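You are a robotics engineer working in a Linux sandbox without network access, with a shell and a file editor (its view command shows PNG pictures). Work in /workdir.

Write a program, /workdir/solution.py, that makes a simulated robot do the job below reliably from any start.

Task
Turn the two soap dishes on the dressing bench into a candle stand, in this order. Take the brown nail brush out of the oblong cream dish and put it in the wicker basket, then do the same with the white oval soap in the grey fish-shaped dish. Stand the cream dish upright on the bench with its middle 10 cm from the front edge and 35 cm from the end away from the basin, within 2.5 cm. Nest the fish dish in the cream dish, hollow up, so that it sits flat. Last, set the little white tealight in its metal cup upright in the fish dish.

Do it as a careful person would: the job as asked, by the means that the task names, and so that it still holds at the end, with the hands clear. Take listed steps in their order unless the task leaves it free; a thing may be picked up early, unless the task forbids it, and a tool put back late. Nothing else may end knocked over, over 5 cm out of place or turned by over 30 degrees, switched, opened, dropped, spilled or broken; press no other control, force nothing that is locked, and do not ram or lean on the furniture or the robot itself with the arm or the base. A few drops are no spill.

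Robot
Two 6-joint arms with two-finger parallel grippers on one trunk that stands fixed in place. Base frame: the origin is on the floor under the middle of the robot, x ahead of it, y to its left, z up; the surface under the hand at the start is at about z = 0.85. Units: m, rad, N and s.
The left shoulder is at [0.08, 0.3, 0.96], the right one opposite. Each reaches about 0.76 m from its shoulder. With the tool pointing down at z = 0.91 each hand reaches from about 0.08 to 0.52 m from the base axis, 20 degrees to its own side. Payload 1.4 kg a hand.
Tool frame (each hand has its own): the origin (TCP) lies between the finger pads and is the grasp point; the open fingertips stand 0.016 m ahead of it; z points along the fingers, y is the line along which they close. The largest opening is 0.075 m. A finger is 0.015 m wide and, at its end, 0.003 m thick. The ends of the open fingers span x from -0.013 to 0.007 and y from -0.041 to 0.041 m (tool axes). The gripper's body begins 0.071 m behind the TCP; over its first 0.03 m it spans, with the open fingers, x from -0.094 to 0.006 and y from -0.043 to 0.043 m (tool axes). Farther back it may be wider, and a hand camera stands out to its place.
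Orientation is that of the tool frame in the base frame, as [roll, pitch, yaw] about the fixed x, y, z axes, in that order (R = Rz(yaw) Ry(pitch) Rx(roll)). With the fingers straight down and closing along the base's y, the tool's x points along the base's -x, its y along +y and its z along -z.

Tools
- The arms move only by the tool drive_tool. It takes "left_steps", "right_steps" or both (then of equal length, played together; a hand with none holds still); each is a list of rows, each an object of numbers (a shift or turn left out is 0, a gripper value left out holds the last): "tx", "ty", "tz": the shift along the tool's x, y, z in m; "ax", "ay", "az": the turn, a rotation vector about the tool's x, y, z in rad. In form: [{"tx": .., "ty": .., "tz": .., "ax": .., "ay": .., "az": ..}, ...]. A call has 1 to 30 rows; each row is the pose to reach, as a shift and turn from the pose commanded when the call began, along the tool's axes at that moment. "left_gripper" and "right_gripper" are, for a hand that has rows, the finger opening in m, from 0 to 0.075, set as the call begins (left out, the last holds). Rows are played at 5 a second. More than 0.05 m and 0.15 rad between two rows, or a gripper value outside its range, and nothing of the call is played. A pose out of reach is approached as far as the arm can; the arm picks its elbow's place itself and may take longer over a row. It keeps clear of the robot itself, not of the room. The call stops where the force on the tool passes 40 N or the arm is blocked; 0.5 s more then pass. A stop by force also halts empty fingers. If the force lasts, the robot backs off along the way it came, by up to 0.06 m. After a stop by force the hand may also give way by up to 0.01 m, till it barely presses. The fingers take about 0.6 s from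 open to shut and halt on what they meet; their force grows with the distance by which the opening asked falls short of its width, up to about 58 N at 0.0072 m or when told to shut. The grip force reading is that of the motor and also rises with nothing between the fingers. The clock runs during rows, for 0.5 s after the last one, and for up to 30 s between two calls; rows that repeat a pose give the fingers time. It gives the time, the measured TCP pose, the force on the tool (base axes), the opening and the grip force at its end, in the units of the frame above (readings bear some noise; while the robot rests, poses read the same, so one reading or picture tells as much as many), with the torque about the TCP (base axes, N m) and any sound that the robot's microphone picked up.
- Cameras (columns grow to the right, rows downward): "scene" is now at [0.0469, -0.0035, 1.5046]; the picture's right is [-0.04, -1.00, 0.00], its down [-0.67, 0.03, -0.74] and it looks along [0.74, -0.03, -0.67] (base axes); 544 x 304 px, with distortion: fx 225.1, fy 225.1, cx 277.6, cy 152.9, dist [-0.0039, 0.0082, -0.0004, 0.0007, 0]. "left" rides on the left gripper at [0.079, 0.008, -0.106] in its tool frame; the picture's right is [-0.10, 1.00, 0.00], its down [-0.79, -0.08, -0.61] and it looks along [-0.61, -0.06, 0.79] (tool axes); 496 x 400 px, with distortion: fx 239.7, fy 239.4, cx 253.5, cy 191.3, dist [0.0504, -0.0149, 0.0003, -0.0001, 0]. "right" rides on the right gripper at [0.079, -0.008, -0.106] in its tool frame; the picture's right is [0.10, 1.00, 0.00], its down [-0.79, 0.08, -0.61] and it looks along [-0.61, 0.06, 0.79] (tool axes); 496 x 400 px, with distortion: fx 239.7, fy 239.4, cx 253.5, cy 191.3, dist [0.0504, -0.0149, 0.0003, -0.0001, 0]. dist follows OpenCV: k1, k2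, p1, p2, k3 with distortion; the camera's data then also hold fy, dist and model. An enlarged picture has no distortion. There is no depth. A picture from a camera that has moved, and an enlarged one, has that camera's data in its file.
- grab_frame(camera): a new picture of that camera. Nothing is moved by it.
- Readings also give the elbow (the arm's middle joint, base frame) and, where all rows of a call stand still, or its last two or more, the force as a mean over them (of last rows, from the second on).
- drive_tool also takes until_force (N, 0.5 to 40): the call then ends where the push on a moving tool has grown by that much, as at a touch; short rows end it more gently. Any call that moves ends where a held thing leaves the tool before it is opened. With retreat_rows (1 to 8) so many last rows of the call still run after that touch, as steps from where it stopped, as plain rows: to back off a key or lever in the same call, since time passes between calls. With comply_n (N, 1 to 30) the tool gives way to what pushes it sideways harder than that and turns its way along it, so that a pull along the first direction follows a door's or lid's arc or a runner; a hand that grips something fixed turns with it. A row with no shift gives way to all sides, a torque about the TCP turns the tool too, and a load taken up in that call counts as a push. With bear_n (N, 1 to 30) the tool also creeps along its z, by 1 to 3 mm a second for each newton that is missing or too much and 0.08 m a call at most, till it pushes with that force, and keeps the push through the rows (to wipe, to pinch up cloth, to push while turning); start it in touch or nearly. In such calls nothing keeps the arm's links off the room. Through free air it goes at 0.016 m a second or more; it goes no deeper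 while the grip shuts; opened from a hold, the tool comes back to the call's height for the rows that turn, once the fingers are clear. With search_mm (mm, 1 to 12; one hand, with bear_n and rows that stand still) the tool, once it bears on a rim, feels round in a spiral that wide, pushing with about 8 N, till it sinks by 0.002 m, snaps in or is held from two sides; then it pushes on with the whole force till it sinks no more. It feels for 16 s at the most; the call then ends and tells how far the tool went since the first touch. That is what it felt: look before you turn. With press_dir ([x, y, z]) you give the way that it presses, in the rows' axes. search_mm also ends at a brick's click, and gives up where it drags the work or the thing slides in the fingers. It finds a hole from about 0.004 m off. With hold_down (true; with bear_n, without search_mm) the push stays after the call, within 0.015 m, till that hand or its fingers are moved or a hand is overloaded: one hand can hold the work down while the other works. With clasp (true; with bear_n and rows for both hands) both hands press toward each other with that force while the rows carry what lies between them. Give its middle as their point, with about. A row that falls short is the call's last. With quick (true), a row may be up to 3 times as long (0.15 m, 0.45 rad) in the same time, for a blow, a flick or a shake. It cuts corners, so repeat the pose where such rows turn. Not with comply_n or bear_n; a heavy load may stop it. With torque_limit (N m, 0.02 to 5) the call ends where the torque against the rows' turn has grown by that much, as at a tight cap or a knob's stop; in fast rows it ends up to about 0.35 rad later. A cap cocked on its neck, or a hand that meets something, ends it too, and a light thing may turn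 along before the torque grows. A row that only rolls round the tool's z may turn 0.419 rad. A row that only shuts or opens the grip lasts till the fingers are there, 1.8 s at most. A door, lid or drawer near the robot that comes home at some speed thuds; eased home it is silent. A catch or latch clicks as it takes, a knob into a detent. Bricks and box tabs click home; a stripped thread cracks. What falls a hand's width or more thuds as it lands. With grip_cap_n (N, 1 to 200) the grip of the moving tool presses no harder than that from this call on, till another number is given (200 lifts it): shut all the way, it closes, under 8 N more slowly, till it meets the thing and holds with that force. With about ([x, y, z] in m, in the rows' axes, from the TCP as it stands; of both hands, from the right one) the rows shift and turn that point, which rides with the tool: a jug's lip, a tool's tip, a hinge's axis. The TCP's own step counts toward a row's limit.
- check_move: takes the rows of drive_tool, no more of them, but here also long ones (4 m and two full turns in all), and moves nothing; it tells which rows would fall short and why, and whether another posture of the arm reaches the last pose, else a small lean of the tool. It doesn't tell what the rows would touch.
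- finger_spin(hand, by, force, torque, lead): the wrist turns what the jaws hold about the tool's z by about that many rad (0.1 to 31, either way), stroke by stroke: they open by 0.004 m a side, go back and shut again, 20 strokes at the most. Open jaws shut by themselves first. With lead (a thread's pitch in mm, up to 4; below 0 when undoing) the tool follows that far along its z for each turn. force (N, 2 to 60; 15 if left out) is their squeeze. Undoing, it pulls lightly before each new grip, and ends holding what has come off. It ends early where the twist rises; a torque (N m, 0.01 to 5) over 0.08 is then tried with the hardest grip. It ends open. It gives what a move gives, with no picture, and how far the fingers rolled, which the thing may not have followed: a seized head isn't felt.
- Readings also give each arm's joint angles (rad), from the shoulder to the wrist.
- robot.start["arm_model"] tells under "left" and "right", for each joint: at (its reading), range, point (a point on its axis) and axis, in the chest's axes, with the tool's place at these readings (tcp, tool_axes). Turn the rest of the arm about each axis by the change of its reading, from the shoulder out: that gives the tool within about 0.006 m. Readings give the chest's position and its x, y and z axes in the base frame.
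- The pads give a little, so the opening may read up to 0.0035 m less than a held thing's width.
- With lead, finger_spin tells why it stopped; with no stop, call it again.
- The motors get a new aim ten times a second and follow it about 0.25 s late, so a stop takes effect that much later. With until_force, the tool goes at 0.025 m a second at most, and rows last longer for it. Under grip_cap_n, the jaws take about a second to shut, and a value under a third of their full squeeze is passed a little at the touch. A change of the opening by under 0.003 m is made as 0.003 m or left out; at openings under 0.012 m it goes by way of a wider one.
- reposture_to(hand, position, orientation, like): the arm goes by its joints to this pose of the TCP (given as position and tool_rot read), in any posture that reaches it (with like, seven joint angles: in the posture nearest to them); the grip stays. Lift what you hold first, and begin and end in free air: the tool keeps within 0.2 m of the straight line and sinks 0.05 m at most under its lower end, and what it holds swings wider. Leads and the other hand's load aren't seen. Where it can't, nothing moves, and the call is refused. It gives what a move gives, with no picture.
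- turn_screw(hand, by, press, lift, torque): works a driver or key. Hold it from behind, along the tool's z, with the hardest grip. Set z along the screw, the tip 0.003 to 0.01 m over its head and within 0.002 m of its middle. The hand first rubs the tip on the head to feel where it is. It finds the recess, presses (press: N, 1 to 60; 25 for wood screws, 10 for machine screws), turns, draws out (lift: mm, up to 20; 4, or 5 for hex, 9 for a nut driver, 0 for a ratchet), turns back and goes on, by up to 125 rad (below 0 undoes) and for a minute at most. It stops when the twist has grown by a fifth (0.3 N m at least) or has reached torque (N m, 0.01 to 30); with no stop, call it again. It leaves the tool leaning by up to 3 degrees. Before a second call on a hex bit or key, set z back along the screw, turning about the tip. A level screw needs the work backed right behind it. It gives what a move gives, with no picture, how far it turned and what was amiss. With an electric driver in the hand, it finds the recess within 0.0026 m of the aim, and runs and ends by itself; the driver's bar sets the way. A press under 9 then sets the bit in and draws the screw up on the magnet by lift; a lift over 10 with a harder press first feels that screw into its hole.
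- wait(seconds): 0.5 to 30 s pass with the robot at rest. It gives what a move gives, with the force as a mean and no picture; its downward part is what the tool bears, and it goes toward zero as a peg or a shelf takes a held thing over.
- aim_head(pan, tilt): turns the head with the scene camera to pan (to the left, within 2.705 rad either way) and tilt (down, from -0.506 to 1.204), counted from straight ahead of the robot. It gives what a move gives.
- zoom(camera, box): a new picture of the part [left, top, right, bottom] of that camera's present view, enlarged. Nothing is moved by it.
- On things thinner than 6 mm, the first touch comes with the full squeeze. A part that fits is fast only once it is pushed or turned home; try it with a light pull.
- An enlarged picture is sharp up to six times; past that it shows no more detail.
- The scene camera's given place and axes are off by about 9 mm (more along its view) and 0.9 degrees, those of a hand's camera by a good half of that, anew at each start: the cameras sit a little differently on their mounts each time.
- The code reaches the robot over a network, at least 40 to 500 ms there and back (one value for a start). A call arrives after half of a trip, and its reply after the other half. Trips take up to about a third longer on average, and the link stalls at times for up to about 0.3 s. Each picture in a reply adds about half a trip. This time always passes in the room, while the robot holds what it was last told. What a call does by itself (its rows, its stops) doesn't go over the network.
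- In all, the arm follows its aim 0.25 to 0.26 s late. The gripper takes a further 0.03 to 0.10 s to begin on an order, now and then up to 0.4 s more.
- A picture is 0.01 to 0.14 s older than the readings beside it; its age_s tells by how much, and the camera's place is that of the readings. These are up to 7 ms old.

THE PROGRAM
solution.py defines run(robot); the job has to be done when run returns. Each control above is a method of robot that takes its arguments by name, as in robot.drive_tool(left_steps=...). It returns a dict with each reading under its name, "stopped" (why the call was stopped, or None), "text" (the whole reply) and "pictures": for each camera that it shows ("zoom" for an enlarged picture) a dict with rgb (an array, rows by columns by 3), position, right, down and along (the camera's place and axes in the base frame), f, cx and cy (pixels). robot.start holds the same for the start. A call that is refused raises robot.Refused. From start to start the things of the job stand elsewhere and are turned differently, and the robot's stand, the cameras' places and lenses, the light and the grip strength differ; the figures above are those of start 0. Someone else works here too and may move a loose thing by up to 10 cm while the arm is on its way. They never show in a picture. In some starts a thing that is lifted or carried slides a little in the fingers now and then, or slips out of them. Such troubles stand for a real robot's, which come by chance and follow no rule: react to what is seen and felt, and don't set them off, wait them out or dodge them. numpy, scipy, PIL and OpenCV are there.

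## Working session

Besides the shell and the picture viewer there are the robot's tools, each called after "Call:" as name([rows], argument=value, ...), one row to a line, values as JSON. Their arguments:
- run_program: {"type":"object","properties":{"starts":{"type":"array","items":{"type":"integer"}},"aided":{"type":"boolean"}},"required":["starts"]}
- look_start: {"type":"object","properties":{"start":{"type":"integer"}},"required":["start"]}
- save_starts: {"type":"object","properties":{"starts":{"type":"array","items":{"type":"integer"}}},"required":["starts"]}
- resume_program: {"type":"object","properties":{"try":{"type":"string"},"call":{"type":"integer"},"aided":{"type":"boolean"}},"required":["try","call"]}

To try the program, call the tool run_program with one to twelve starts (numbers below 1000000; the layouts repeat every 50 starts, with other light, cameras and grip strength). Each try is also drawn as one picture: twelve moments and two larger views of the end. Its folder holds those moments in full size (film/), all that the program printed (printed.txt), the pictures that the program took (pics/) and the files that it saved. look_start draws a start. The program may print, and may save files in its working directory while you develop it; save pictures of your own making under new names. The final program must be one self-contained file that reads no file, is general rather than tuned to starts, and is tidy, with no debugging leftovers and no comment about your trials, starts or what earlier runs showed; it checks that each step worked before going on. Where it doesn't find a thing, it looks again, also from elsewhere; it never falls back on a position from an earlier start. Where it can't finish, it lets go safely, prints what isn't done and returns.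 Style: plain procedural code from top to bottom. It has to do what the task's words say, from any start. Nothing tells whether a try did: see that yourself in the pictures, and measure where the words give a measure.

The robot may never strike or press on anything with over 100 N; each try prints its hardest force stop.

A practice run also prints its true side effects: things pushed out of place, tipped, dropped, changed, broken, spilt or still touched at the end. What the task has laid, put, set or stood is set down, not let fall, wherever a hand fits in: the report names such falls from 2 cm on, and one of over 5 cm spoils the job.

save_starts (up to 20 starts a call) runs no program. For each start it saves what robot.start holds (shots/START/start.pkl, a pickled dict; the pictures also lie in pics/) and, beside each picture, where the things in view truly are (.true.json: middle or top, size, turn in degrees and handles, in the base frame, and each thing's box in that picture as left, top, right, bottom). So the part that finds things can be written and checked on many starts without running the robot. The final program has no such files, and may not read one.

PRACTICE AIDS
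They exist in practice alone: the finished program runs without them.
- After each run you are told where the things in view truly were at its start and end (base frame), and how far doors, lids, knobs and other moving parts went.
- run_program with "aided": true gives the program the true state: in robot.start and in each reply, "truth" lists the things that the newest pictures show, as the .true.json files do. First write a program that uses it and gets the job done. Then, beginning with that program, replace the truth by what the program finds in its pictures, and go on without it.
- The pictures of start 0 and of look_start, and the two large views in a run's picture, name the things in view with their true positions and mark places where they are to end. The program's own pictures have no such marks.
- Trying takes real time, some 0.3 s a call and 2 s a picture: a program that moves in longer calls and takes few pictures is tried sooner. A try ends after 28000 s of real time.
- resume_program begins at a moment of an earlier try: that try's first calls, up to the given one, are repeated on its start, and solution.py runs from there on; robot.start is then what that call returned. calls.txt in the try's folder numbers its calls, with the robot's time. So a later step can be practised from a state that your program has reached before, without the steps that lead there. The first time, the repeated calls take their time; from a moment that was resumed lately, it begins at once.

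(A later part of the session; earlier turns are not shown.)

```bash
cd /workdir; ls; wc -l p1.py p2.py p3.py p4.py final.py; cat ev.sh; sh ev.sh 037_start438
```

```text
D.pkl
D2.pkl
S.pkl
S2.pkl
V.pkl
__pycache__
a.txt
b.txt
cnt
dbg.py
dev.py
e1.py
e2.py
e3.py
e4.py
e5.py
e6.py
ed1.py
ev.sh
ex.py
exlib.py
final.py
grid.py
kin.py
lib.py
mk.sh
mont.py
o.png
old
p1.py
p1_keep.py
p1_param.py
p2.py
p3.py
p4.py
pics
reach.py
rep.py
runs
shots
sl.sh
solution.py
sr.sh
start0
sub.py
t1.py
t10.py
t11.py
t12.py
t13.py
t14.py
t15.py
t16.py
t17.py
t18.py
t19.py
t2.py
t20.py
t21.py
t22.py
t23.py
t24.py
t25.py
t26.py
t27.py
t28.py
t29.py
t3.py
t30.py
t31.py
t32.py
t33.py
t34.py
t35.py
t4.py
t5.py
t6.py
t7.py
t8.py
t9.py
tab.py
vis.py
   477 p1.py
   188 p2.py
   197 p3.py
   540 p4.py
  1402 final.py
  2804 total
sh sl.sh $1 'ASKEW|find|survey|\]     cre|MOVE|PICK|!!|SEEK|PUT|Trace|Error|end' 330 | sed 's/bas([^)]*) //; s/ben([^)]*) //; s/bru([^)]*) //; s/soa([^)]*) //; s/| bru.*| tea/| tea/'
9 survey cre(398.3 -126.8 850.0 y0) fis(400.0 145.7 850.0 y-1) tea(415.2 -215.3 850.0 y-0)
9 cre [0.41, -0.13, 0.862] y180.0 t0 | fis [0.399, 0.15, 0.865] y180.0 t0 | tea [0.43, -0.221, 0.858] y-79.0 t0
9 MOVE brush right basket [0.0, 0.0] 0.93
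18 PICK brush True 0.0354
21 !! drive_tool stopped in row 6 (right hand): the held thing left the tool; the commanded pose is now the measured one []
21 PUT FAILED 0.0
30 survey cre(408.5 -133.0 850.0 y0) fis(409.1 147.9 850.0 y-1) tea(427.4 -222.6 850.0 y-0) bru(417.3 -147.9 861.5 y12)
30 cre [0.41, -0.131, 0.862] y-180.0 t0 | fis [0.399, 0.15, 0.865] y180.0 t0 | tea [0.43, -0.221, 0.858] y-79.0 t0
30 MOVE brush right basket [0.0, 0.0] 1.38
39 PICK brush False 0.0476
48 survey cre(407.8 -128.2 850.0 y1) fis(409.2 147.9 850.0 y-1) tea(427.4 -222.6 850.0 y-0) bru(418.1 -144.8 861.5 y12)
48 cre [0.41, -0.126, 0.862] y-179.0 t0 | fis [0.399, 0.15, 0.865] y180.0 t0 | tea [0.43, -0.221, 0.858] y-79.0 t0
48 MOVE brush right basket [0.0, 0.0] 1.52
57 PICK brush False 0.0479
66 survey cre(407.7 -123.8 850.0 y3) fis(409.3 147.9 850.0 y-0) tea(427.3 -222.6 850.0 y-0) bru(418.7 -140.4 861.5 y14)
66 cre [0.41, -0.122, 0.862] y-177.0 t0 | fis [0.399, 0.15, 0.865] y180.0 t0 | tea [0.43, -0.221, 0.858] y-79.0 t0
66 MOVE brush left basket [0.0, 0.0] 1.51
74 find brush False 0.16 
80 find brush False 0.22 
86 find brush False 0.42 
86 PICK brush False 0.0619
96 survey cre(407.7 -123.8 850.0 y3) fis(409.2 147.8 850.0 y-1) tea(427.3 -222.6 850.0 y-0) bru(418.7 -140.4 861.5 y14)
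96 cre [0.41, -0.122, 0.862] y-177.0 t0 | fis [0.399, 0.15, 0.865] y180.0 t0 | tea [0.43, -0.221, 0.858] y-79.0 t0
96 MOVE brush left basket [0.0, 0.0] 1.81
104 find brush False 0.07 
110 find brush False 0.19 
116 find brush False 0.35 
116 PICK brush False 0.0619
126 survey cre(407.7 -123.8 850.0 y3) fis(409.2 147.9 850.0 y-0) tea(427.3 -222.6 850.0 y-0) bru(418.6 -140.4 861.5 y14)
126 cre [0.41, -0.122, 0.862] y-177.0 t0 | fis [0.399, 0.15, 0.865] y180.0 t0 | tea [0.43, -0.221, 0.858] y-79.0 t0
126 MOVE brush right basket [0.0, 0.0] 1.97
135 PICK brush False 0.0476
144 survey cre(406.8 -119.7 850.0 y4) fis(409.2 147.9 850.0 y-0) tea(427.3 -222.6 850.0 y-0) bru(418.1 -135.9 861.5 y15)
144 cre [0.409, -0.118, 0.862] y-176.0 t0 | fis [0.399, 0.15, 0.865] y180.0 t0 | tea [0.43, -0.221, 0.858] y-79.0 t0
144 MOVE brush left basket [0.0, 0.0] 2.17
152 find brush False 0.32 
161 find brush False 0.35 
167 find brush False 0.31 
167 PICK brush False 0.0619
177 survey cre(406.8 -119.6 850.0 y4) fis(409.3 147.9 850.0 y-1) tea(427.3 -222.6 850.0 y-0) bru(418.0 -135.9 861.5 y15)
177 cre [0.409, -0.118, 0.862] y-176.0 t0 | fis [0.399, 0.15, 0.865] y180.0 t0 | tea [0.43, -0.221, 0.858] y-79.0 t0
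177 MOVE brush right basket [0.0, 0.0] 2.27
186 PICK brush False 0.0476
195 survey cre(406.2 -114.9 850.0 y5) fis(409.3 148.0 850.0 y0) tea(427.3 -222.6 850.0 y-0) bru(417.4 -130.9 861.5 y15)
195 cre [0.408, -0.113, 0.862] y-175.0 t0 | fis [0.399, 0.15, 0.865] y180.0 t0 | tea [0.43, -0.221, 0.858] y-79.0 t0
195 MOVE brush left basket [0.0, 0.0] 2.43
203 find brush False 0.34 
209 find brush False 0.43 
215 find brush False 0.42 
215 PICK brush False 0.0619
225 survey cre(406.2 -114.9 850.0 y5) fis(409.3 147.9 850.0 y-0) tea(427.3 -222.6 850.0 y-0) bru(417.2 -131.0 861.5 y15)
225 cre [0.408, -0.113, 0.862] y-175.0 t0 | fis [0.399, 0.15, 0.865] y180.0 t0 | tea [0.43, -0.221, 0.858] y-79.0 t0
225 MOVE brush right basket [0.0, 0.0] 2.53
234 PICK brush False 0.0479
243 survey cre(405.3 -110.6 850.0 y7) fis(409.2 147.9 850.0 y-0) tea(427.3 -222.6 850.0 y-0) bru(417.1 -127.4 861.5 y17)
243 cre [0.407, -0.108, 0.862] y-173.0 t0 | fis [0.399, 0.15, 0.865] y180.0 t0 | tea [0.43, -0.221, 0.858] y-79.0 t0
243 MOVE brush right basket [0.0, 0.0] 2.79
252 PICK brush False 0.0476
261 survey cre(404.7 -107.8 850.0 y7) fis(409.3 147.9 850.0 y-0) tea(427.3 -222.6 850.0 y-0) bru(416.3 -123.9 861.5 y17)
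261 cre [0.407, -0.106, 0.862] y-173.0 t0 | fis [0.399, 0.15, 0.865] y180.0 t0 | tea [0.43, -0.221, 0.858] y-79.0 t0
261 MOVE brush left basket [0.0, 0.0] 2.69
269 find brush False 0.33 
275 find brush False 0.32 
281 find brush False 0.31 
281 PICK brush False 0.0619
291 survey cre(404.7 -107.8 850.0 y7) fis(409.2 147.9 850.0 y-0) tea(427.3 -222.6 850.0 y-0) bru(416.7 -123.9 861.5 y17)
291 cre [0.407, -0.106, 0.862] y-173.0 t0 | fis [0.399, 0.15, 0.865] y180.0 t0 | tea [0.43, -0.221, 0.858] y-79.0 t0
291 end 1124s real cpu 152 MB 210
```

```bash
cd /workdir; cat p1.py
```

```text
import collections
import functools

import cv2
import numpy as np
from scipy.linalg import block_diag
from scipy.spatial.transform import Rotation

BENCH_Z = 0.85

# ---------------------------------------------------------------- poses

def frame(position=(0, 0, 0), rotation=np.eye(3)):
    pose = np.eye(4)
    pose[:3, :3] = rotation
    pose[:3, 3] = position
    return pose


def turn(vector):
    return Rotation.from_rotvec(vector).as_matrix()


def standing(x, y, z, yaw):
    return frame((x, y, z), turn([0, 0, yaw]))


def yaw_of(pose):
    return np.arctan2(pose[1, 0], pose[0, 0])


def lean_of(pose):
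    return np.arccos(np.clip(pose[2, 2], -1, 1))


def apply(pose, points):
    """Points (m x 3) carried by one pose or by a stack of poses."""
    return np.asarray(points) @ np.swapaxes(pose[..., :3, :3], -1, -2) + pose[..., None, :3, 3]


def nudge(pose, step):
    """The pose shifted by step[:3] and turned about its own origin by step[3:], in outer axes."""
    return frame(pose[:3, 3] + step[:3], turn(step[3:]) @ pose[:3, :3])


def step_between(a, b):
    return np.r_[b[:3, 3] - a[:3, 3], Rotation.from_matrix(b[:3, :3] @ a[:3, :3].T).as_rotvec()]


def slopes_of(pose_at, values):
    """How a pose changes with each of the values that it depends on."""
    return np.array([step_between(pose_at(values), pose_at(values + 1e-5 * e)) for e in np.eye(len(values))]).T / 1e-5


def unit(v):
    return v / (np.linalg.norm(v, axis=-1, keepdims=True) + 1e-12)


inv = np.linalg.inv


def cheapest(cost, pool, rounds=30):
    """Refine a pool of trial rows by differential evolution. Gives the cheapest row and its cost."""
    random = np.random.default_rng(0)
    low, high = pool.min(0), pool.max(0)
    costs = np.concatenate([cost(part) for part in np.split(pool, range(500, len(pool), 500))])
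    for _ in range(rounds):
        keep = np.argsort(costs)[:40]
        a, b, c = pool[random.choice(keep, (3, 160))]
        trial = np.clip(a + (b - c) * random.uniform(0, 0.9, (160, 1)) ** 2
                        + random.normal(0, 0.004, a.shape) * (high - low), low, high)
        pool, costs = np.r_[pool[keep], trial], np.r_[costs[keep], cost(trial)]
    return pool[costs.argmin()], costs.min()


def scatter(ranges, count=3000):
    low, high = np.array(ranges, float).T
    return np.random.default_rng(1).uniform(low, high, (count, len(low)))

# ---------------------------------------------------------------- shapes
# A thing's frame has its origin under its middle, x along its length (the fish's tail at -x) and z up.

EDGE_HEIGHT = dict(cream=0.024, fish=0.029, brush=0.02, soap=0.017, tealight=0.016, basket=0.09)
SYMMETRY = dict(cream=np.pi, fish=2 * np.pi, brush=np.pi, soap=np.pi, tealight=0.0, basket=np.pi)
# From the bottom up: a later thing may lie in an earlier one and hide it.
LAYERS = ('basket', 'cream', 'fish', 'brush', 'soap', 'tealight')
# What holds other things: the height of its floor, and the half length and width within which they lie on it.
FLOORS = dict(basket=(0.008, 0.135, 0.095), cream=(0.010, 0.05, 0.035), fish=(0.004, 0.05, 0.035))
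NESTED_HEIGHT = 0.015


def resample(path, count):
    """Evenly spaced points and tangents along a path."""
    path = np.asarray(path, float)
    length = np.r_[0, np.cumsum(np.linalg.norm(np.diff(path, axis=0), axis=1))]
    at = (np.arange(count) + 0.5) / count * length[-1]
    ahead, behind, points = (np.stack([np.interp(at + d, length, c) for c in path.T], 1) for d in (1e-4, -1e-4, 0))
    return points, unit(ahead - behind)


def oval(a, b, z):
    angle = np.linspace(0, 2 * np.pi, 145)
    return np.c_[a * np.cos(angle), b * np.sin(angle), np.full(145, z)]


def oblong(a, b, radius, z):
    angle = (np.arange(4)[:, None] + np.linspace(0, 1, 10)).ravel() * np.pi / 2
    middle = np.repeat([[1, 1], [-1, 1], [-1, -1], [1, -1]], 10, 0) * [a - radius, b - radius]
    path = np.c_[middle + radius * np.c_[np.cos(angle), np.sin(angle)], np.full(40, z)]
    return np.r_[path, path[:1]]


@functools.lru_cache(None)
def body_parts(kind):
    """Points on the convex parts of a thing's outside, in its own frame."""
    parts = dict(brush=[[oblong(0.048, 0.023, 0.004, 0), oblong(0.047, 0.018, 0.004, 0.027)]],
                 soap=[[oval(0.032 * np.sin(a), 0.023 * np.sin(a), 0.0165 * (1 - np.cos(a))) for a in (0.4, 1, 1.57, 2.3)]],
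                 cream=[[oblong(0.055, 0.038, 0.02, 0), oblong(0.0625, 0.045, 0.025, 0.024)]],
                 fish=[[oval(0.038, 0.027, 0), oval(0.067, 0.0445, 0.029)], [oblong(0.012, 0.024, 0.004, 0.022) - [0.078, 0, 0]]],
                 tealight=[[oval(0.019, 0.019, 0), oval(0.019, 0.019, 0.017)]],
                 basket=[[oblong(0.148, 0.105, 0.033, 0.095)]])[kind]
    return [np.concatenate([resample(ring, 12 if kind in ('soap', 'tealight') else 24)[0] for ring in part]) for part in parts]


def body_points(kind):
    return np.concatenate(body_parts(kind))


def silhouette(points, eye):
    """The outline of a convex cloud of points, anticlockwise as seen from the eye."""
    toward = unit(eye - points.mean(0))
    across = unit(np.cross([0.01, 1, 0.02], toward))
    flat = (points - eye) @ np.c_[across, np.cross(toward, across)] / ((eye - points) @ toward)[:, None]
    hull = cv2.convexHull(flat.astype(np.float32) * 1000, returnPoints=False).ravel()
    return points[np.r_[hull, hull[0]]]


def egg_silhouette(eye):
    radii = np.array([0.0325, 0.0238, 0.0175])
    middle = np.array([0, 0, 0.017])
    away = (eye - middle) / radii
    far = np.linalg.norm(away)
    toward = away / far
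    across = unit(np.cross([0.01, 1, 0.02], toward))
    ring = oval(1, 1, 0)[:, :2] @ np.array([across, np.cross(toward, across)])
    return middle + radii * (toward / far + np.sqrt(1 - 1 / far ** 2) * ring)


def outline(kind, eye):
    """Edges of a thing in its own frame: points, tangents, and two ways in which (brightness, warmth, greenness)
    may change when crossing each edge outward, scaled so that a clear edge gives about 1 a pixel.
    A thick lip shows its edge a little farther out or lower where it faces the eye."""
    if kind == 'cream':
        edges = [(oblong(0.0623, 0.0449, 0.0254, 0.024), 72, [(-30, 0, 0)], (0.0004, 0)),
                 (oblong(0.0593, 0.0419, 0.0224, 0.024), 72, [(30, 0, 0)], (-0.0004, 0))]
    elif kind == 'fish':
        side = np.array([[-0.069, 0.0126, 0.0239], [-0.086, 0.0247, 0.0239]])
        notch = np.array([[-0.0894, 0.019, 0.0239], [-0.0847, 0, 0.0239], [-0.0894, -0.019, 0.0239]])
        bowl = np.r_[oval(0.0667, 0.0445, 0.0295), oval(0.068, 0.0465, 0.0282), oval(0.0648, 0.0445, 0.022),
                     oval(0.06, 0.0412, 0.012), oval(0.054, 0.0338, 0.004)]
        near = np.arctan2(eye[1] * 0.045, eye[0] * 0.068) + np.linspace(-1.2, 1.2, 30)
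        edges = [(silhouette(bowl, eye), 90, [(50, 0, -100), (-30, 0, 0)], (0, 0)),
                 (np.c_[0.0653 * np.cos(near), 0.044 * np.sin(near), np.full(30, 0.0307)], 36, [(50, 0, -100)], (0, 0))]
        edges += [(path, count, [(10, -40, 200)], (0, -0.0023))
                  for path, count in ((side, 9), (notch, 14), (side[::-1] * [1, -1, 1], 9))]
    elif kind == 'brush':
        block = np.r_[oblong(0.047, 0.0178, 0.004, 0.0254), oblong(0.047, 0.0178, 0.004, 0.0128)]
        edges = [(silhouette(block, eye), 72, [(0, -40, 0)], (0, 0))]
    elif kind == 'soap':
        edges = [(egg_silhouette(eye), 56, [(-30, 0, 0)], (0, 0))]
    elif kind == 'tealight':
        edges = [(oval(0.0182, 0.0182, 0.0163), 40, [(-20, 80, 0)], (0, 0.0006))]
    elif kind == 'basket':
        body = np.r_[oblong(0.148, 0.1052, 0.033, 0.093), oblong(0.143, 0.1002, 0.028, 0.1006),
                     oblong(0.1323, 0.0924, 0.0235, 0.0067)]
        edges = [(silhouette(body, eye), 160, [(0, -12, -25)], (0, 0))]
    elif kind == 'bench':
        edges = [([[0, 0, -0.003], [0, -0.8, -0.003]], 120, [(-40, 0, 0)], (0, 0))]
    else:
        finger = np.array([[-0.0352, 0.0375, -0.025], [-0.0086, 0.0375, 0.0135], [0.0047, 0.0375, 0.016],
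                           [0.0047, 0.0404, 0.016], [0.006, 0.0442, -0.012], [0.007, 0.0506, -0.03]])
        edges = [(path[i:i + 2], count, [(10, 0, 0)], (0, 0))
                 for path in (finger[::-1], finger * [1, -1, 1]) for i, count in enumerate((12, 8, 3, 8, 12))]
    parts = []
    for path, count, changes, (out, up) in edges:
        points, tangents = resample(path, count)
        outward = np.cross(tangents, [0, 0, 1])
        facing = np.tanh(3 * np.sum(outward * unit(eye - points), 1))[:, None]
        parts.append((points + facing * (out * outward + [0, 0, up]), tangents,
                      np.tile(changes[0] + changes[-1], (count, 1))))
    return [np.concatenate(column) for column in zip(*parts)]

# ---------------------------------------------------------------- pictures

FINE = (3, 2, 1.5, 0.9)


def make_view(picture):
    """A distortion-free picture as maps of log brightness, warmth and greenness, with its camera."""
    rgb = picture['rgb']
    f, cx, cy = picture['f'], picture['cx'], picture['cy']
    if 'dist' in picture:
        lens = np.array([[f, 0, cx], [0, picture['fy'], cy], [0, 0, 1]])
        rgb = cv2.undistort(rgb, lens, np.array(picture['dist']), None, np.array([[f, 0, cx], [0, f, cy], [0, 0, 1]]))
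    red, green, blue = np.moveaxis(np.log(cv2.GaussianBlur(rgb.astype(np.float32), (0, 0), 0.6) + 8), -1, 0)
    maps = np.dstack([(red + green + blue) / 3, red - blue, green - (red + blue) / 2])
    maps[..., 1:] = cv2.GaussianBlur(maps[..., 1:], (0, 0), 0.8)
    light = maps[..., 0] > np.percentile(maps[..., 0], 50)
    maps -= np.median(maps[light], 0)
    glare = np.clip((np.median(rgb[light], 0).max() - 215) / 30, 0, 1)
    soft = cv2.blur(maps, (5, 5))
    hand = cv2.morphologyEx(((soft[..., 0] < -0.75) & (soft[..., 1] < 0.13)).astype(np.uint8), cv2.MORPH_OPEN,
                            np.ones((3, 3), np.uint8))
    count, label, stats, _ = cv2.connectedComponentsWithStats(hand)
    hand = (hand > 0) & (stats[label, cv2.CC_STAT_AREA] > 1500)
    free = 1 - cv2.dilate((hand | (rgb.max(2) == 0)).astype(np.uint8), np.ones((11, 11), np.uint8))
    u, _, vt = np.linalg.svd(np.c_[picture['right'], picture['down'], picture['along']])
    return dict(rgb=rgb, maps=maps, glare=glare, free=free.astype(np.float32), f=f, centre=np.array([cx, cy]),
                pose=frame(picture['position'], u @ vt))


def project(view, points, pose=None):
    local = apply(inv(view['pose'] if pose is None else pose), points)
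    return view['centre'] + view['f'] * local[..., :2] / np.maximum(local[..., 2:], 1e-3)


def sample(image, pixels):
    pixels = np.clip(pixels, -100, 5000).astype(np.float32)
    flat = pixels.reshape(-1, pixels.shape[-2] if pixels.ndim > 2 else 1, 2)
    values = cv2.remap(image, flat, None, cv2.INTER_LINEAR)
    return values.reshape(pixels.shape[:-1] + image.shape[2:])


def blanked(view, things):
    """The view without the parts that the given things, as (kind, pose), cover."""
    free = view['free'].copy()
    for kind, pose in things:
        for part in body_parts(kind):
            if apply(inv(view['pose']) @ pose, part)[:, 2].min() > 0.01:
                hull = cv2.convexHull(np.int32(np.clip(project(view, apply(pose, part)), -2000, 2000)))
                cv2.fillConvexPoly(free, hull, 0)
                cv2.polylines(free, [hull], True, 0, 5)
    return dict(view, free=free)


def find_edges(view, kind, pose, reach):
    """For each point of a thing's outline, the edges that the picture shows across it within reach pixels."""
    camera = view['pose']
    points, tangents, change = outline(kind, apply(inv(pose), [camera[:3, 3]])[0])
    points, tangents = apply(pose, points), tangents @ pose[:3, :3].T
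    pixels = project(view, points, camera)
    along = unit(project(view, points + 1e-4 * tangents, camera) - pixels)
    normal = np.c_[-along[:, 1], along[:, 0]]
    offsets = np.arange(-reach - 1.5, reach + 1.6, 0.5)
    line = pixels[:, None] + offsets[:, None] * normal[:, None]
    profile = sum(sample(view['maps'], line + k * along[:, None]) for k in (-1.3, 0, 1.3)) / 3
    slope = np.einsum('njc,nkc->njk', profile[:, 3:] - profile[:, :-3], change.reshape(-1, 2, 3)).max(2) / 1.5
    before, here, after = slope[:, :-2], slope[:, 1:-1], slope[:, 2:]
    peak = (here > before) & (here >= after) & (here > 0)
    where = offsets[1:-4] + 0.75 + 0.25 * np.where(peak, (after - before) / (2 * here - before - after + 1e-9), 0)
    free = sample(view['free'], line[:, 2:-3]) > 0.99
    strength = np.where(peak & free, here ** 2 / (here ** 2 + 0.25), 0)
    local = apply(inv(camera), points)
    seen = free[:, free.shape[1] // 2] & (local[:, 2] > 0.03)
    pull = view['f'] / local[:, 2:] * np.c_[normal, -np.sum(normal * local[:, :2], 1) / local[:, 2]]
    return dict(points=points, pull=pull @ camera[:3, :3].T, where=where, strength=strength * seen[:, None],
                seen=seen, pixels=pixels, normal=normal)


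def edges_of_all(view, kinds, poses, reach):
    """The edges at each thing's outline, but for what lies on it. The first pose is the camera's."""
    view, things = dict(view, pose=poses[0]), list(zip(kinds, poses[1:]))
    return [find_edges(blanked(view, [thing for thing in things if kind in LAYERS[:3] and thing[0] in LAYERS[LAYERS.index(kind) + 1:]]),
                       kind, pose, reach) for kind, pose in things]


def match_of(edges):
    """How well an outline lies on edges (0 to 1), and what share of it is in view."""
    hits = (edges['strength'] * np.exp(-edges['where'] ** 2 / 2.0)).max(1)
    return hits.sum() / max(edges['seen'].sum(), 0.3 * len(hits)), edges['seen'].mean()


def fit(view, things, camera_spread=None, start=None, widths=(6, 3, 1.5, 0.9)):
    """Move things, and the camera if its covariance is given, till their outlines lie on the picture's edges.
    things: list of (kind, expected pose, slack), the slack being a square root of the pose's covariance.
    Gives the poses, camera first, each thing's match and the camera's remaining covariance."""
    expected = [view['pose']] + [pose for _, pose, _ in things]
    spreads = [np.zeros((6, 6)) if camera_spread is None else camera_spread] + [slack @ slack.T for _, _, slack in things]
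    prior = block_diag(*inv(np.array(spreads) + 1e-12 * np.eye(6)))
    kinds, poses = [kind for kind, _, _ in things], list(expected if start is None else start)
    for width in widths:
        rows, wheres, strengths = [], [], []
        for i, edges in enumerate(edges_of_all(view, kinds, poses, np.ceil(2.5 * width)), 1):
            row = np.zeros((len(edges['pull']), len(prior)))
            for k, sign in ((0, -1), (i, 1)):
                arm = edges['points'] - poses[k][:3, 3]
                row[:, 6 * k:6 * k + 6] = sign * np.c_[edges['pull'], np.cross(arm, edges['pull'])]
            rows.append(row * edges['seen'][:, None])
            wheres.append(edges['where'])
            strengths.append(edges['strength'])
        rows, where, strength = np.concatenate(rows), np.concatenate(wheres), np.concatenate(strengths)
        drift = np.concatenate([step_between(a, b) for a, b in zip(expected, poses)])
        step = np.zeros(len(prior))
        for _ in range(8):
            weight = strength ** 2 * np.exp(-(where - (rows @ step)[:, None]) ** 2 / (2 * width ** 2))
            weight /= (weight.sum(1, keepdims=True) + 0.15) * (1.5 + width ** 2)
            normal = rows.T @ (rows * weight.sum(1)[:, None]) + prior
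            step = np.linalg.solve(normal, rows.T @ (weight * where).sum(1) - prior @ drift)
        poses = [nudge(pose, step[6 * k:6 * k + 6]) for k, pose in enumerate(poses)]
    return poses, [match_of(edges) for edges in edges_of_all(view, kinds, poses, 3)], inv(normal)[:6, :6]


def plan_view(view, low, high, z, pitch):
    """The picture laid flat on the plane at height z: maps and visibility over a grid of x and y."""
    xs, ys = np.arange(low[0], high[0], pitch), np.arange(low[1], high[1], pitch)
    grid = np.dstack(np.meshgrid(xs, ys, [z], indexing='ij'))
    pixels = project(view, grid)
    return xs, ys, sample(view['maps'], pixels), sample(view['free'], pixels) > 0.99


def has_colour(view, kind, pose):
    """Whether the picture has the thing's own brightness, warmth and greenness where it would be.
    An overexposed picture tells colours less well."""
    patches = dict(
        cream=[(oblong(0.056, 0.039, 0.02, 0.022), (-1.0, -0.02, 0.012), (0.1, 0.16, 0.06))],
        fish=[(oval(0.058, 0.038, 0.025), (-1.0, -0.06, 0.002), (0.15, 0.1, 0.02)),
              (oval(0.004, 0.008, 0.026) + [-0.078, 0, 0], (-0.9, 0.0, -0.04), (0.1, 0.16, -0.004))],
        brush=[(oblong(0.035, 0.01, 0.005, 0.026), (-1.3, 0.12, 0.01), (-0.1, 0.3, 0.048)),
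               (oblong(0.06, 0.034, 0.01, 0.02), (-1.2, -0.1, -0.1), (0.4, 0.2, 0.045))],
        soap=[(oval(0.015, 0.01, 0.025), (-0.25, -0.1, -0.014), (0.6, 0.03, 0.006))],
        tealight=[(oval(0.011, 0.011, 0.016), (-0.35, -0.2, -0.025), (0.6, -0.05, -0.002))],
        basket=[(oblong(0.14, 0.098, 0.03, 0.095), (-1.2, 0.25, 0.03), (0.1, 0.7, 0.12))])[kind]
    for path, low, high in patches:
        pixels = project(view, apply(pose, resample(path, 40)[0]))
        free = sample(view['free'], pixels) > 0.99
        if free.sum() > 5:
            colour = np.median(sample(view['maps'], pixels[free]), 0)
            if (np.maximum(low - colour, colour - high) > view['glare'] * np.array([0.1, 0.07, 0.04])).any():
                return False
    return True


def edge_finder(maps, free):
    """Gives a function that maps where a picture has an edge of a given direction and change of colour."""
    slopes = np.gradient(cv2.GaussianBlur(maps, (0, 0), 0.8), axis=(0, 1))
    not_wicker = cv2.blur(maps[..., 1], (7, 7)) < 0.27

    @functools.lru_cache(None)
    def response(sector, changes, wicker, width):
        found = []
        for change in {changes[:3], changes[3:]}:
            first, second = (slope @ np.float32(change) for slope in slopes)
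            across = np.maximum(first * np.cos(sector * np.pi / 8) + second * np.sin(sector * np.pi / 8), 0)
            strength = free * (wicker | not_wicker) * across ** 4 / (first ** 2 + second ** 2 + 0.1) ** 2
            found.append(cv2.blur(cv2.dilate(np.float32(strength), np.ones((3, 3), np.uint8)), (width, width)))
        return np.max(found, 0)
    return response


def sectors_of(normals):
    return np.round(np.arctan2(normals[:, 1], normals[:, 0]) / np.pi * 8).astype(int) % 16


def search(view, kind, foot, low, high, keep=4):
    """Look for a thing standing at height foot anywhere in a rectangle. Gives the best match and its pose."""
    pitch, margin = (0.004, 60) if kind == 'basket' else (0.0015, 70)
    z = foot + EDGE_HEIGHT[kind]
    xs, ys, maps, free = plan_view(view, np.array(low) - margin * pitch, np.array(high) + margin * pitch, z, pitch)
    response = edge_finder(maps, cv2.erode(free.astype(np.uint8), np.ones((5, 5), np.uint8)))
    eye, middle = view['pose'][:3, 3], (np.array(low) + high) / 2
    rows, columns = len(xs) - 2 * margin, len(ys) - 2 * margin
    best, best_yaw = np.full((rows, columns), -1.0), np.zeros((rows, columns))
    for yaw in np.arange(0, SYMMETRY[kind] + 0.01, np.radians(7.5)):
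        pose = standing(*middle, foot, yaw)
        points, tangents, changes = (part[::2] for part in outline(kind, apply(inv(pose), [eye])[0]))
        rays = [apply(pose, points + k * tangents) - eye for k in (0, 1e-4)]
        flat, ahead = (eye[:2] + ray[:, :2] * (z - eye[2]) / ray[:, 2:] for ray in rays)
        cells = np.clip(np.round((flat - middle) / pitch).astype(int) + margin, 0, 2 * margin)
        total = sum(response(sector, tuple(change), kind == 'basket', 3)[i:i + rows, j:j + columns]
                    for (i, j), sector, change in zip(cells, (sectors_of(ahead - flat) - 4) % 16, changes))
        best_yaw[total > best] = yaw
        best = np.maximum(best, total)
    found = []
    for _ in range(keep):
        i, j = np.unravel_index(best.argmax(), best.shape)
        guess = standing(xs[i + margin], ys[j + margin], foot, best_yaw[i, j])
        best[max(i - 6, 0):i + 7, max(j - 6, 0):j + 7] = -1
        slack = sliding(kind, 0.02) + np.diag([0, 0, 0.007, 0, 0, 0])
        poses, [(match, seen)], _ = fit(view, [(kind, guess, slack)], widths=(4, 2.5, 1.5, 0.9))
        found.append((match * min(1, seen / 0.8) * has_colour(view, kind, poses[1]), poses[1]))
    return max(found, key=lambda hit: hit[0])


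def sliding(kind, distance):
    """The slack of a thing that stands upright and may lie that far from where it is expected."""
    return np.diag([distance, distance, 0, 0, 0, 10 * distance if SYMMETRY[kind] else 0])


def likeliest_camera(view, things, spread):
    """The camera's pose, within its spread, from which the things' outlines meet the most edges."""
    response = edge_finder(view['maps'], view['free'])
    height, width = view['free'].shape
    points, keys = [], []
    for kind, pose in things:
        edges = find_edges(view, kind, pose, 1)
        changes = outline(kind, apply(inv(pose), [view['pose'][:3, 3]])[0])[2]
        near = (np.abs(edges['pixels'] - view['centre']) < (0.6 * width, 0.6 * height)).all(1)
        points += list(edges['points'][near][::2])
        keys += [(sector, tuple(change), kind == 'basket', 5) for sector, change
                 in zip(sectors_of(edges['normal'][near, ::-1])[::2], changes[near][::2])]
    if not points:
        return view['pose']
    root = np.linalg.cholesky(spread)

    def cost(draws):
        steps = draws @ root.T
        local = (np.array(points) - view['pose'][:3, 3] - steps[:, None, :3]) @ turn(steps[:, 3:]) @ view['pose'][:3, :3]
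        pixels = view['centre'] + view['f'] * local[..., :2] / np.maximum(local[..., 2:], 0.01)
        columns, rows = np.clip(np.round(pixels), 0, (width - 1, height - 1)).astype(int).T
        return 0.4 * np.sum(draws ** 2, 1) - sum(response(*key)[row, column] for key, row, column in zip(keys, rows, columns))
    return nudge(view['pose'], root @ cheapest(cost, np.random.default_rng(2).normal(0, 1.1, (10000, 6)))[0])


def locate(view, kind, pose, slack, pivot):
    """The pose of a thing that may have shifted, and turned about a pivot, by the six standard deviations; and its match."""
    swing, camera_swing = (np.block([[np.eye(3), np.cross(each[:3, 3] - pivot, np.eye(3))], [np.zeros((3, 3)), np.eye(3)]]) * slack
                           for each in (pose, view['pose']))
    likeliest = view['pose'] @ inv(likeliest_camera(view, [(kind, pose)], camera_swing @ camera_swing.T)) @ pose
    found = []
    for start in [pose, likeliest] + [nudge(pose, swing @ draw) for draw in np.random.default_rng(3).normal(0, 0.5, (12, 6))]:
        (_, fitted), [(match, _)], _ = fit(view, [(kind, pose, swing)], None, [view['pose'], start], FINE)
        surprise = np.sum(np.linalg.solve(swing, step_between(pose, fitted)) ** 2)
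        found.append((match - 0.006 * surprise, fitted, match))
    return max(found, key=lambda hit: hit[0])[1:]


def locate_by_wick(view, pose, down):
    """The pose of a tealight that may have slid downward, from the thin dark line of its wick."""
    dark = cv2.morphologyEx(view['maps'][..., 0].copy(), cv2.MORPH_BLACKHAT, np.ones((7, 7), np.uint8))
    draws = np.random.default_rng(4).normal(0, 1, (20000, 4))
    shifts = 0.0012 * draws[:, :3] + 0.005 * draws[:, 3:] * down
    pixels = project(view, apply(pose, [[0, 0, 0.0175]]) + shifts)
    weights = np.exp(sample(cv2.GaussianBlur(dark, (0, 0), 1.5), pixels) / 0.015)
    return nudge(pose, np.r_[weights @ shifts / weights.sum(), 0, 0, 0])


def straight_steps(slope, stations, middle, slants):
    """For each row of a slope map, the step that shows along most of a straight line through it, and the line's slant."""
    steps = []
    for slant in slants:
        cuts = np.array([np.roll(slope[:, j], -int(round(slant * (j - middle)))) for j in stations])
        count = np.isfinite(cuts).sum(0)
        typical = np.take_along_axis(np.sort(cuts, 0), (0.3 * count).astype(int)[None], 0)[0]
        steps.append(np.where(count > 0.5 * len(stations), typical, 0))
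    step = np.max(steps, 0)
    return step * (step == cv2.dilate(step, np.ones((15, 1)))[:, 0]), slants[np.argmax(steps, 0)]


def find_bench_corner(view, beyond):
    """The corner of the bench top between its front edge and the end away from the basin,
    as a frame with x pointing to the back. The end lies at a y over beyond. None if either edge does not show."""
    pitch = 0.001
    xs, ys, maps, free = plan_view(view, (0.15, -0.2), (0.95, 0.65), BENCH_Z - 0.002, pitch)
    light = np.where(free, cv2.GaussianBlur(maps[..., 0], (0, 0), 1.2), np.nan)
    step, slant = straight_steps(np.gradient(light, axis=0), range(0, 500, 4), 250, np.arange(-0.1, 0.1, 0.004))
    fronts = np.flatnonzero((step > 0.012) & (xs < 0.6))
    if not len(fronts):
        return None
    i = fronts[-1]
    yaw = -np.arctan(slant[i])
    light[cv2.dilate(maps[..., 1], np.ones((9, 9))) > 0.2] = np.nan
    step, _ = straight_steps(-np.gradient(light, axis=1).T, range(i + 15, min(i + 380, len(xs)), 3), i,
                             np.tan(yaw) + np.arange(-0.032, 0.033, 0.004))
    ends = np.flatnonzero((step > 0.007) & (ys > beyond))
    if not len(ends):
        return None
    return standing(xs[i] + slant[i] * (ys[ends[0]] - ys[250]), ys[ends[0]] + 0.004, BENCH_Z, yaw)
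```

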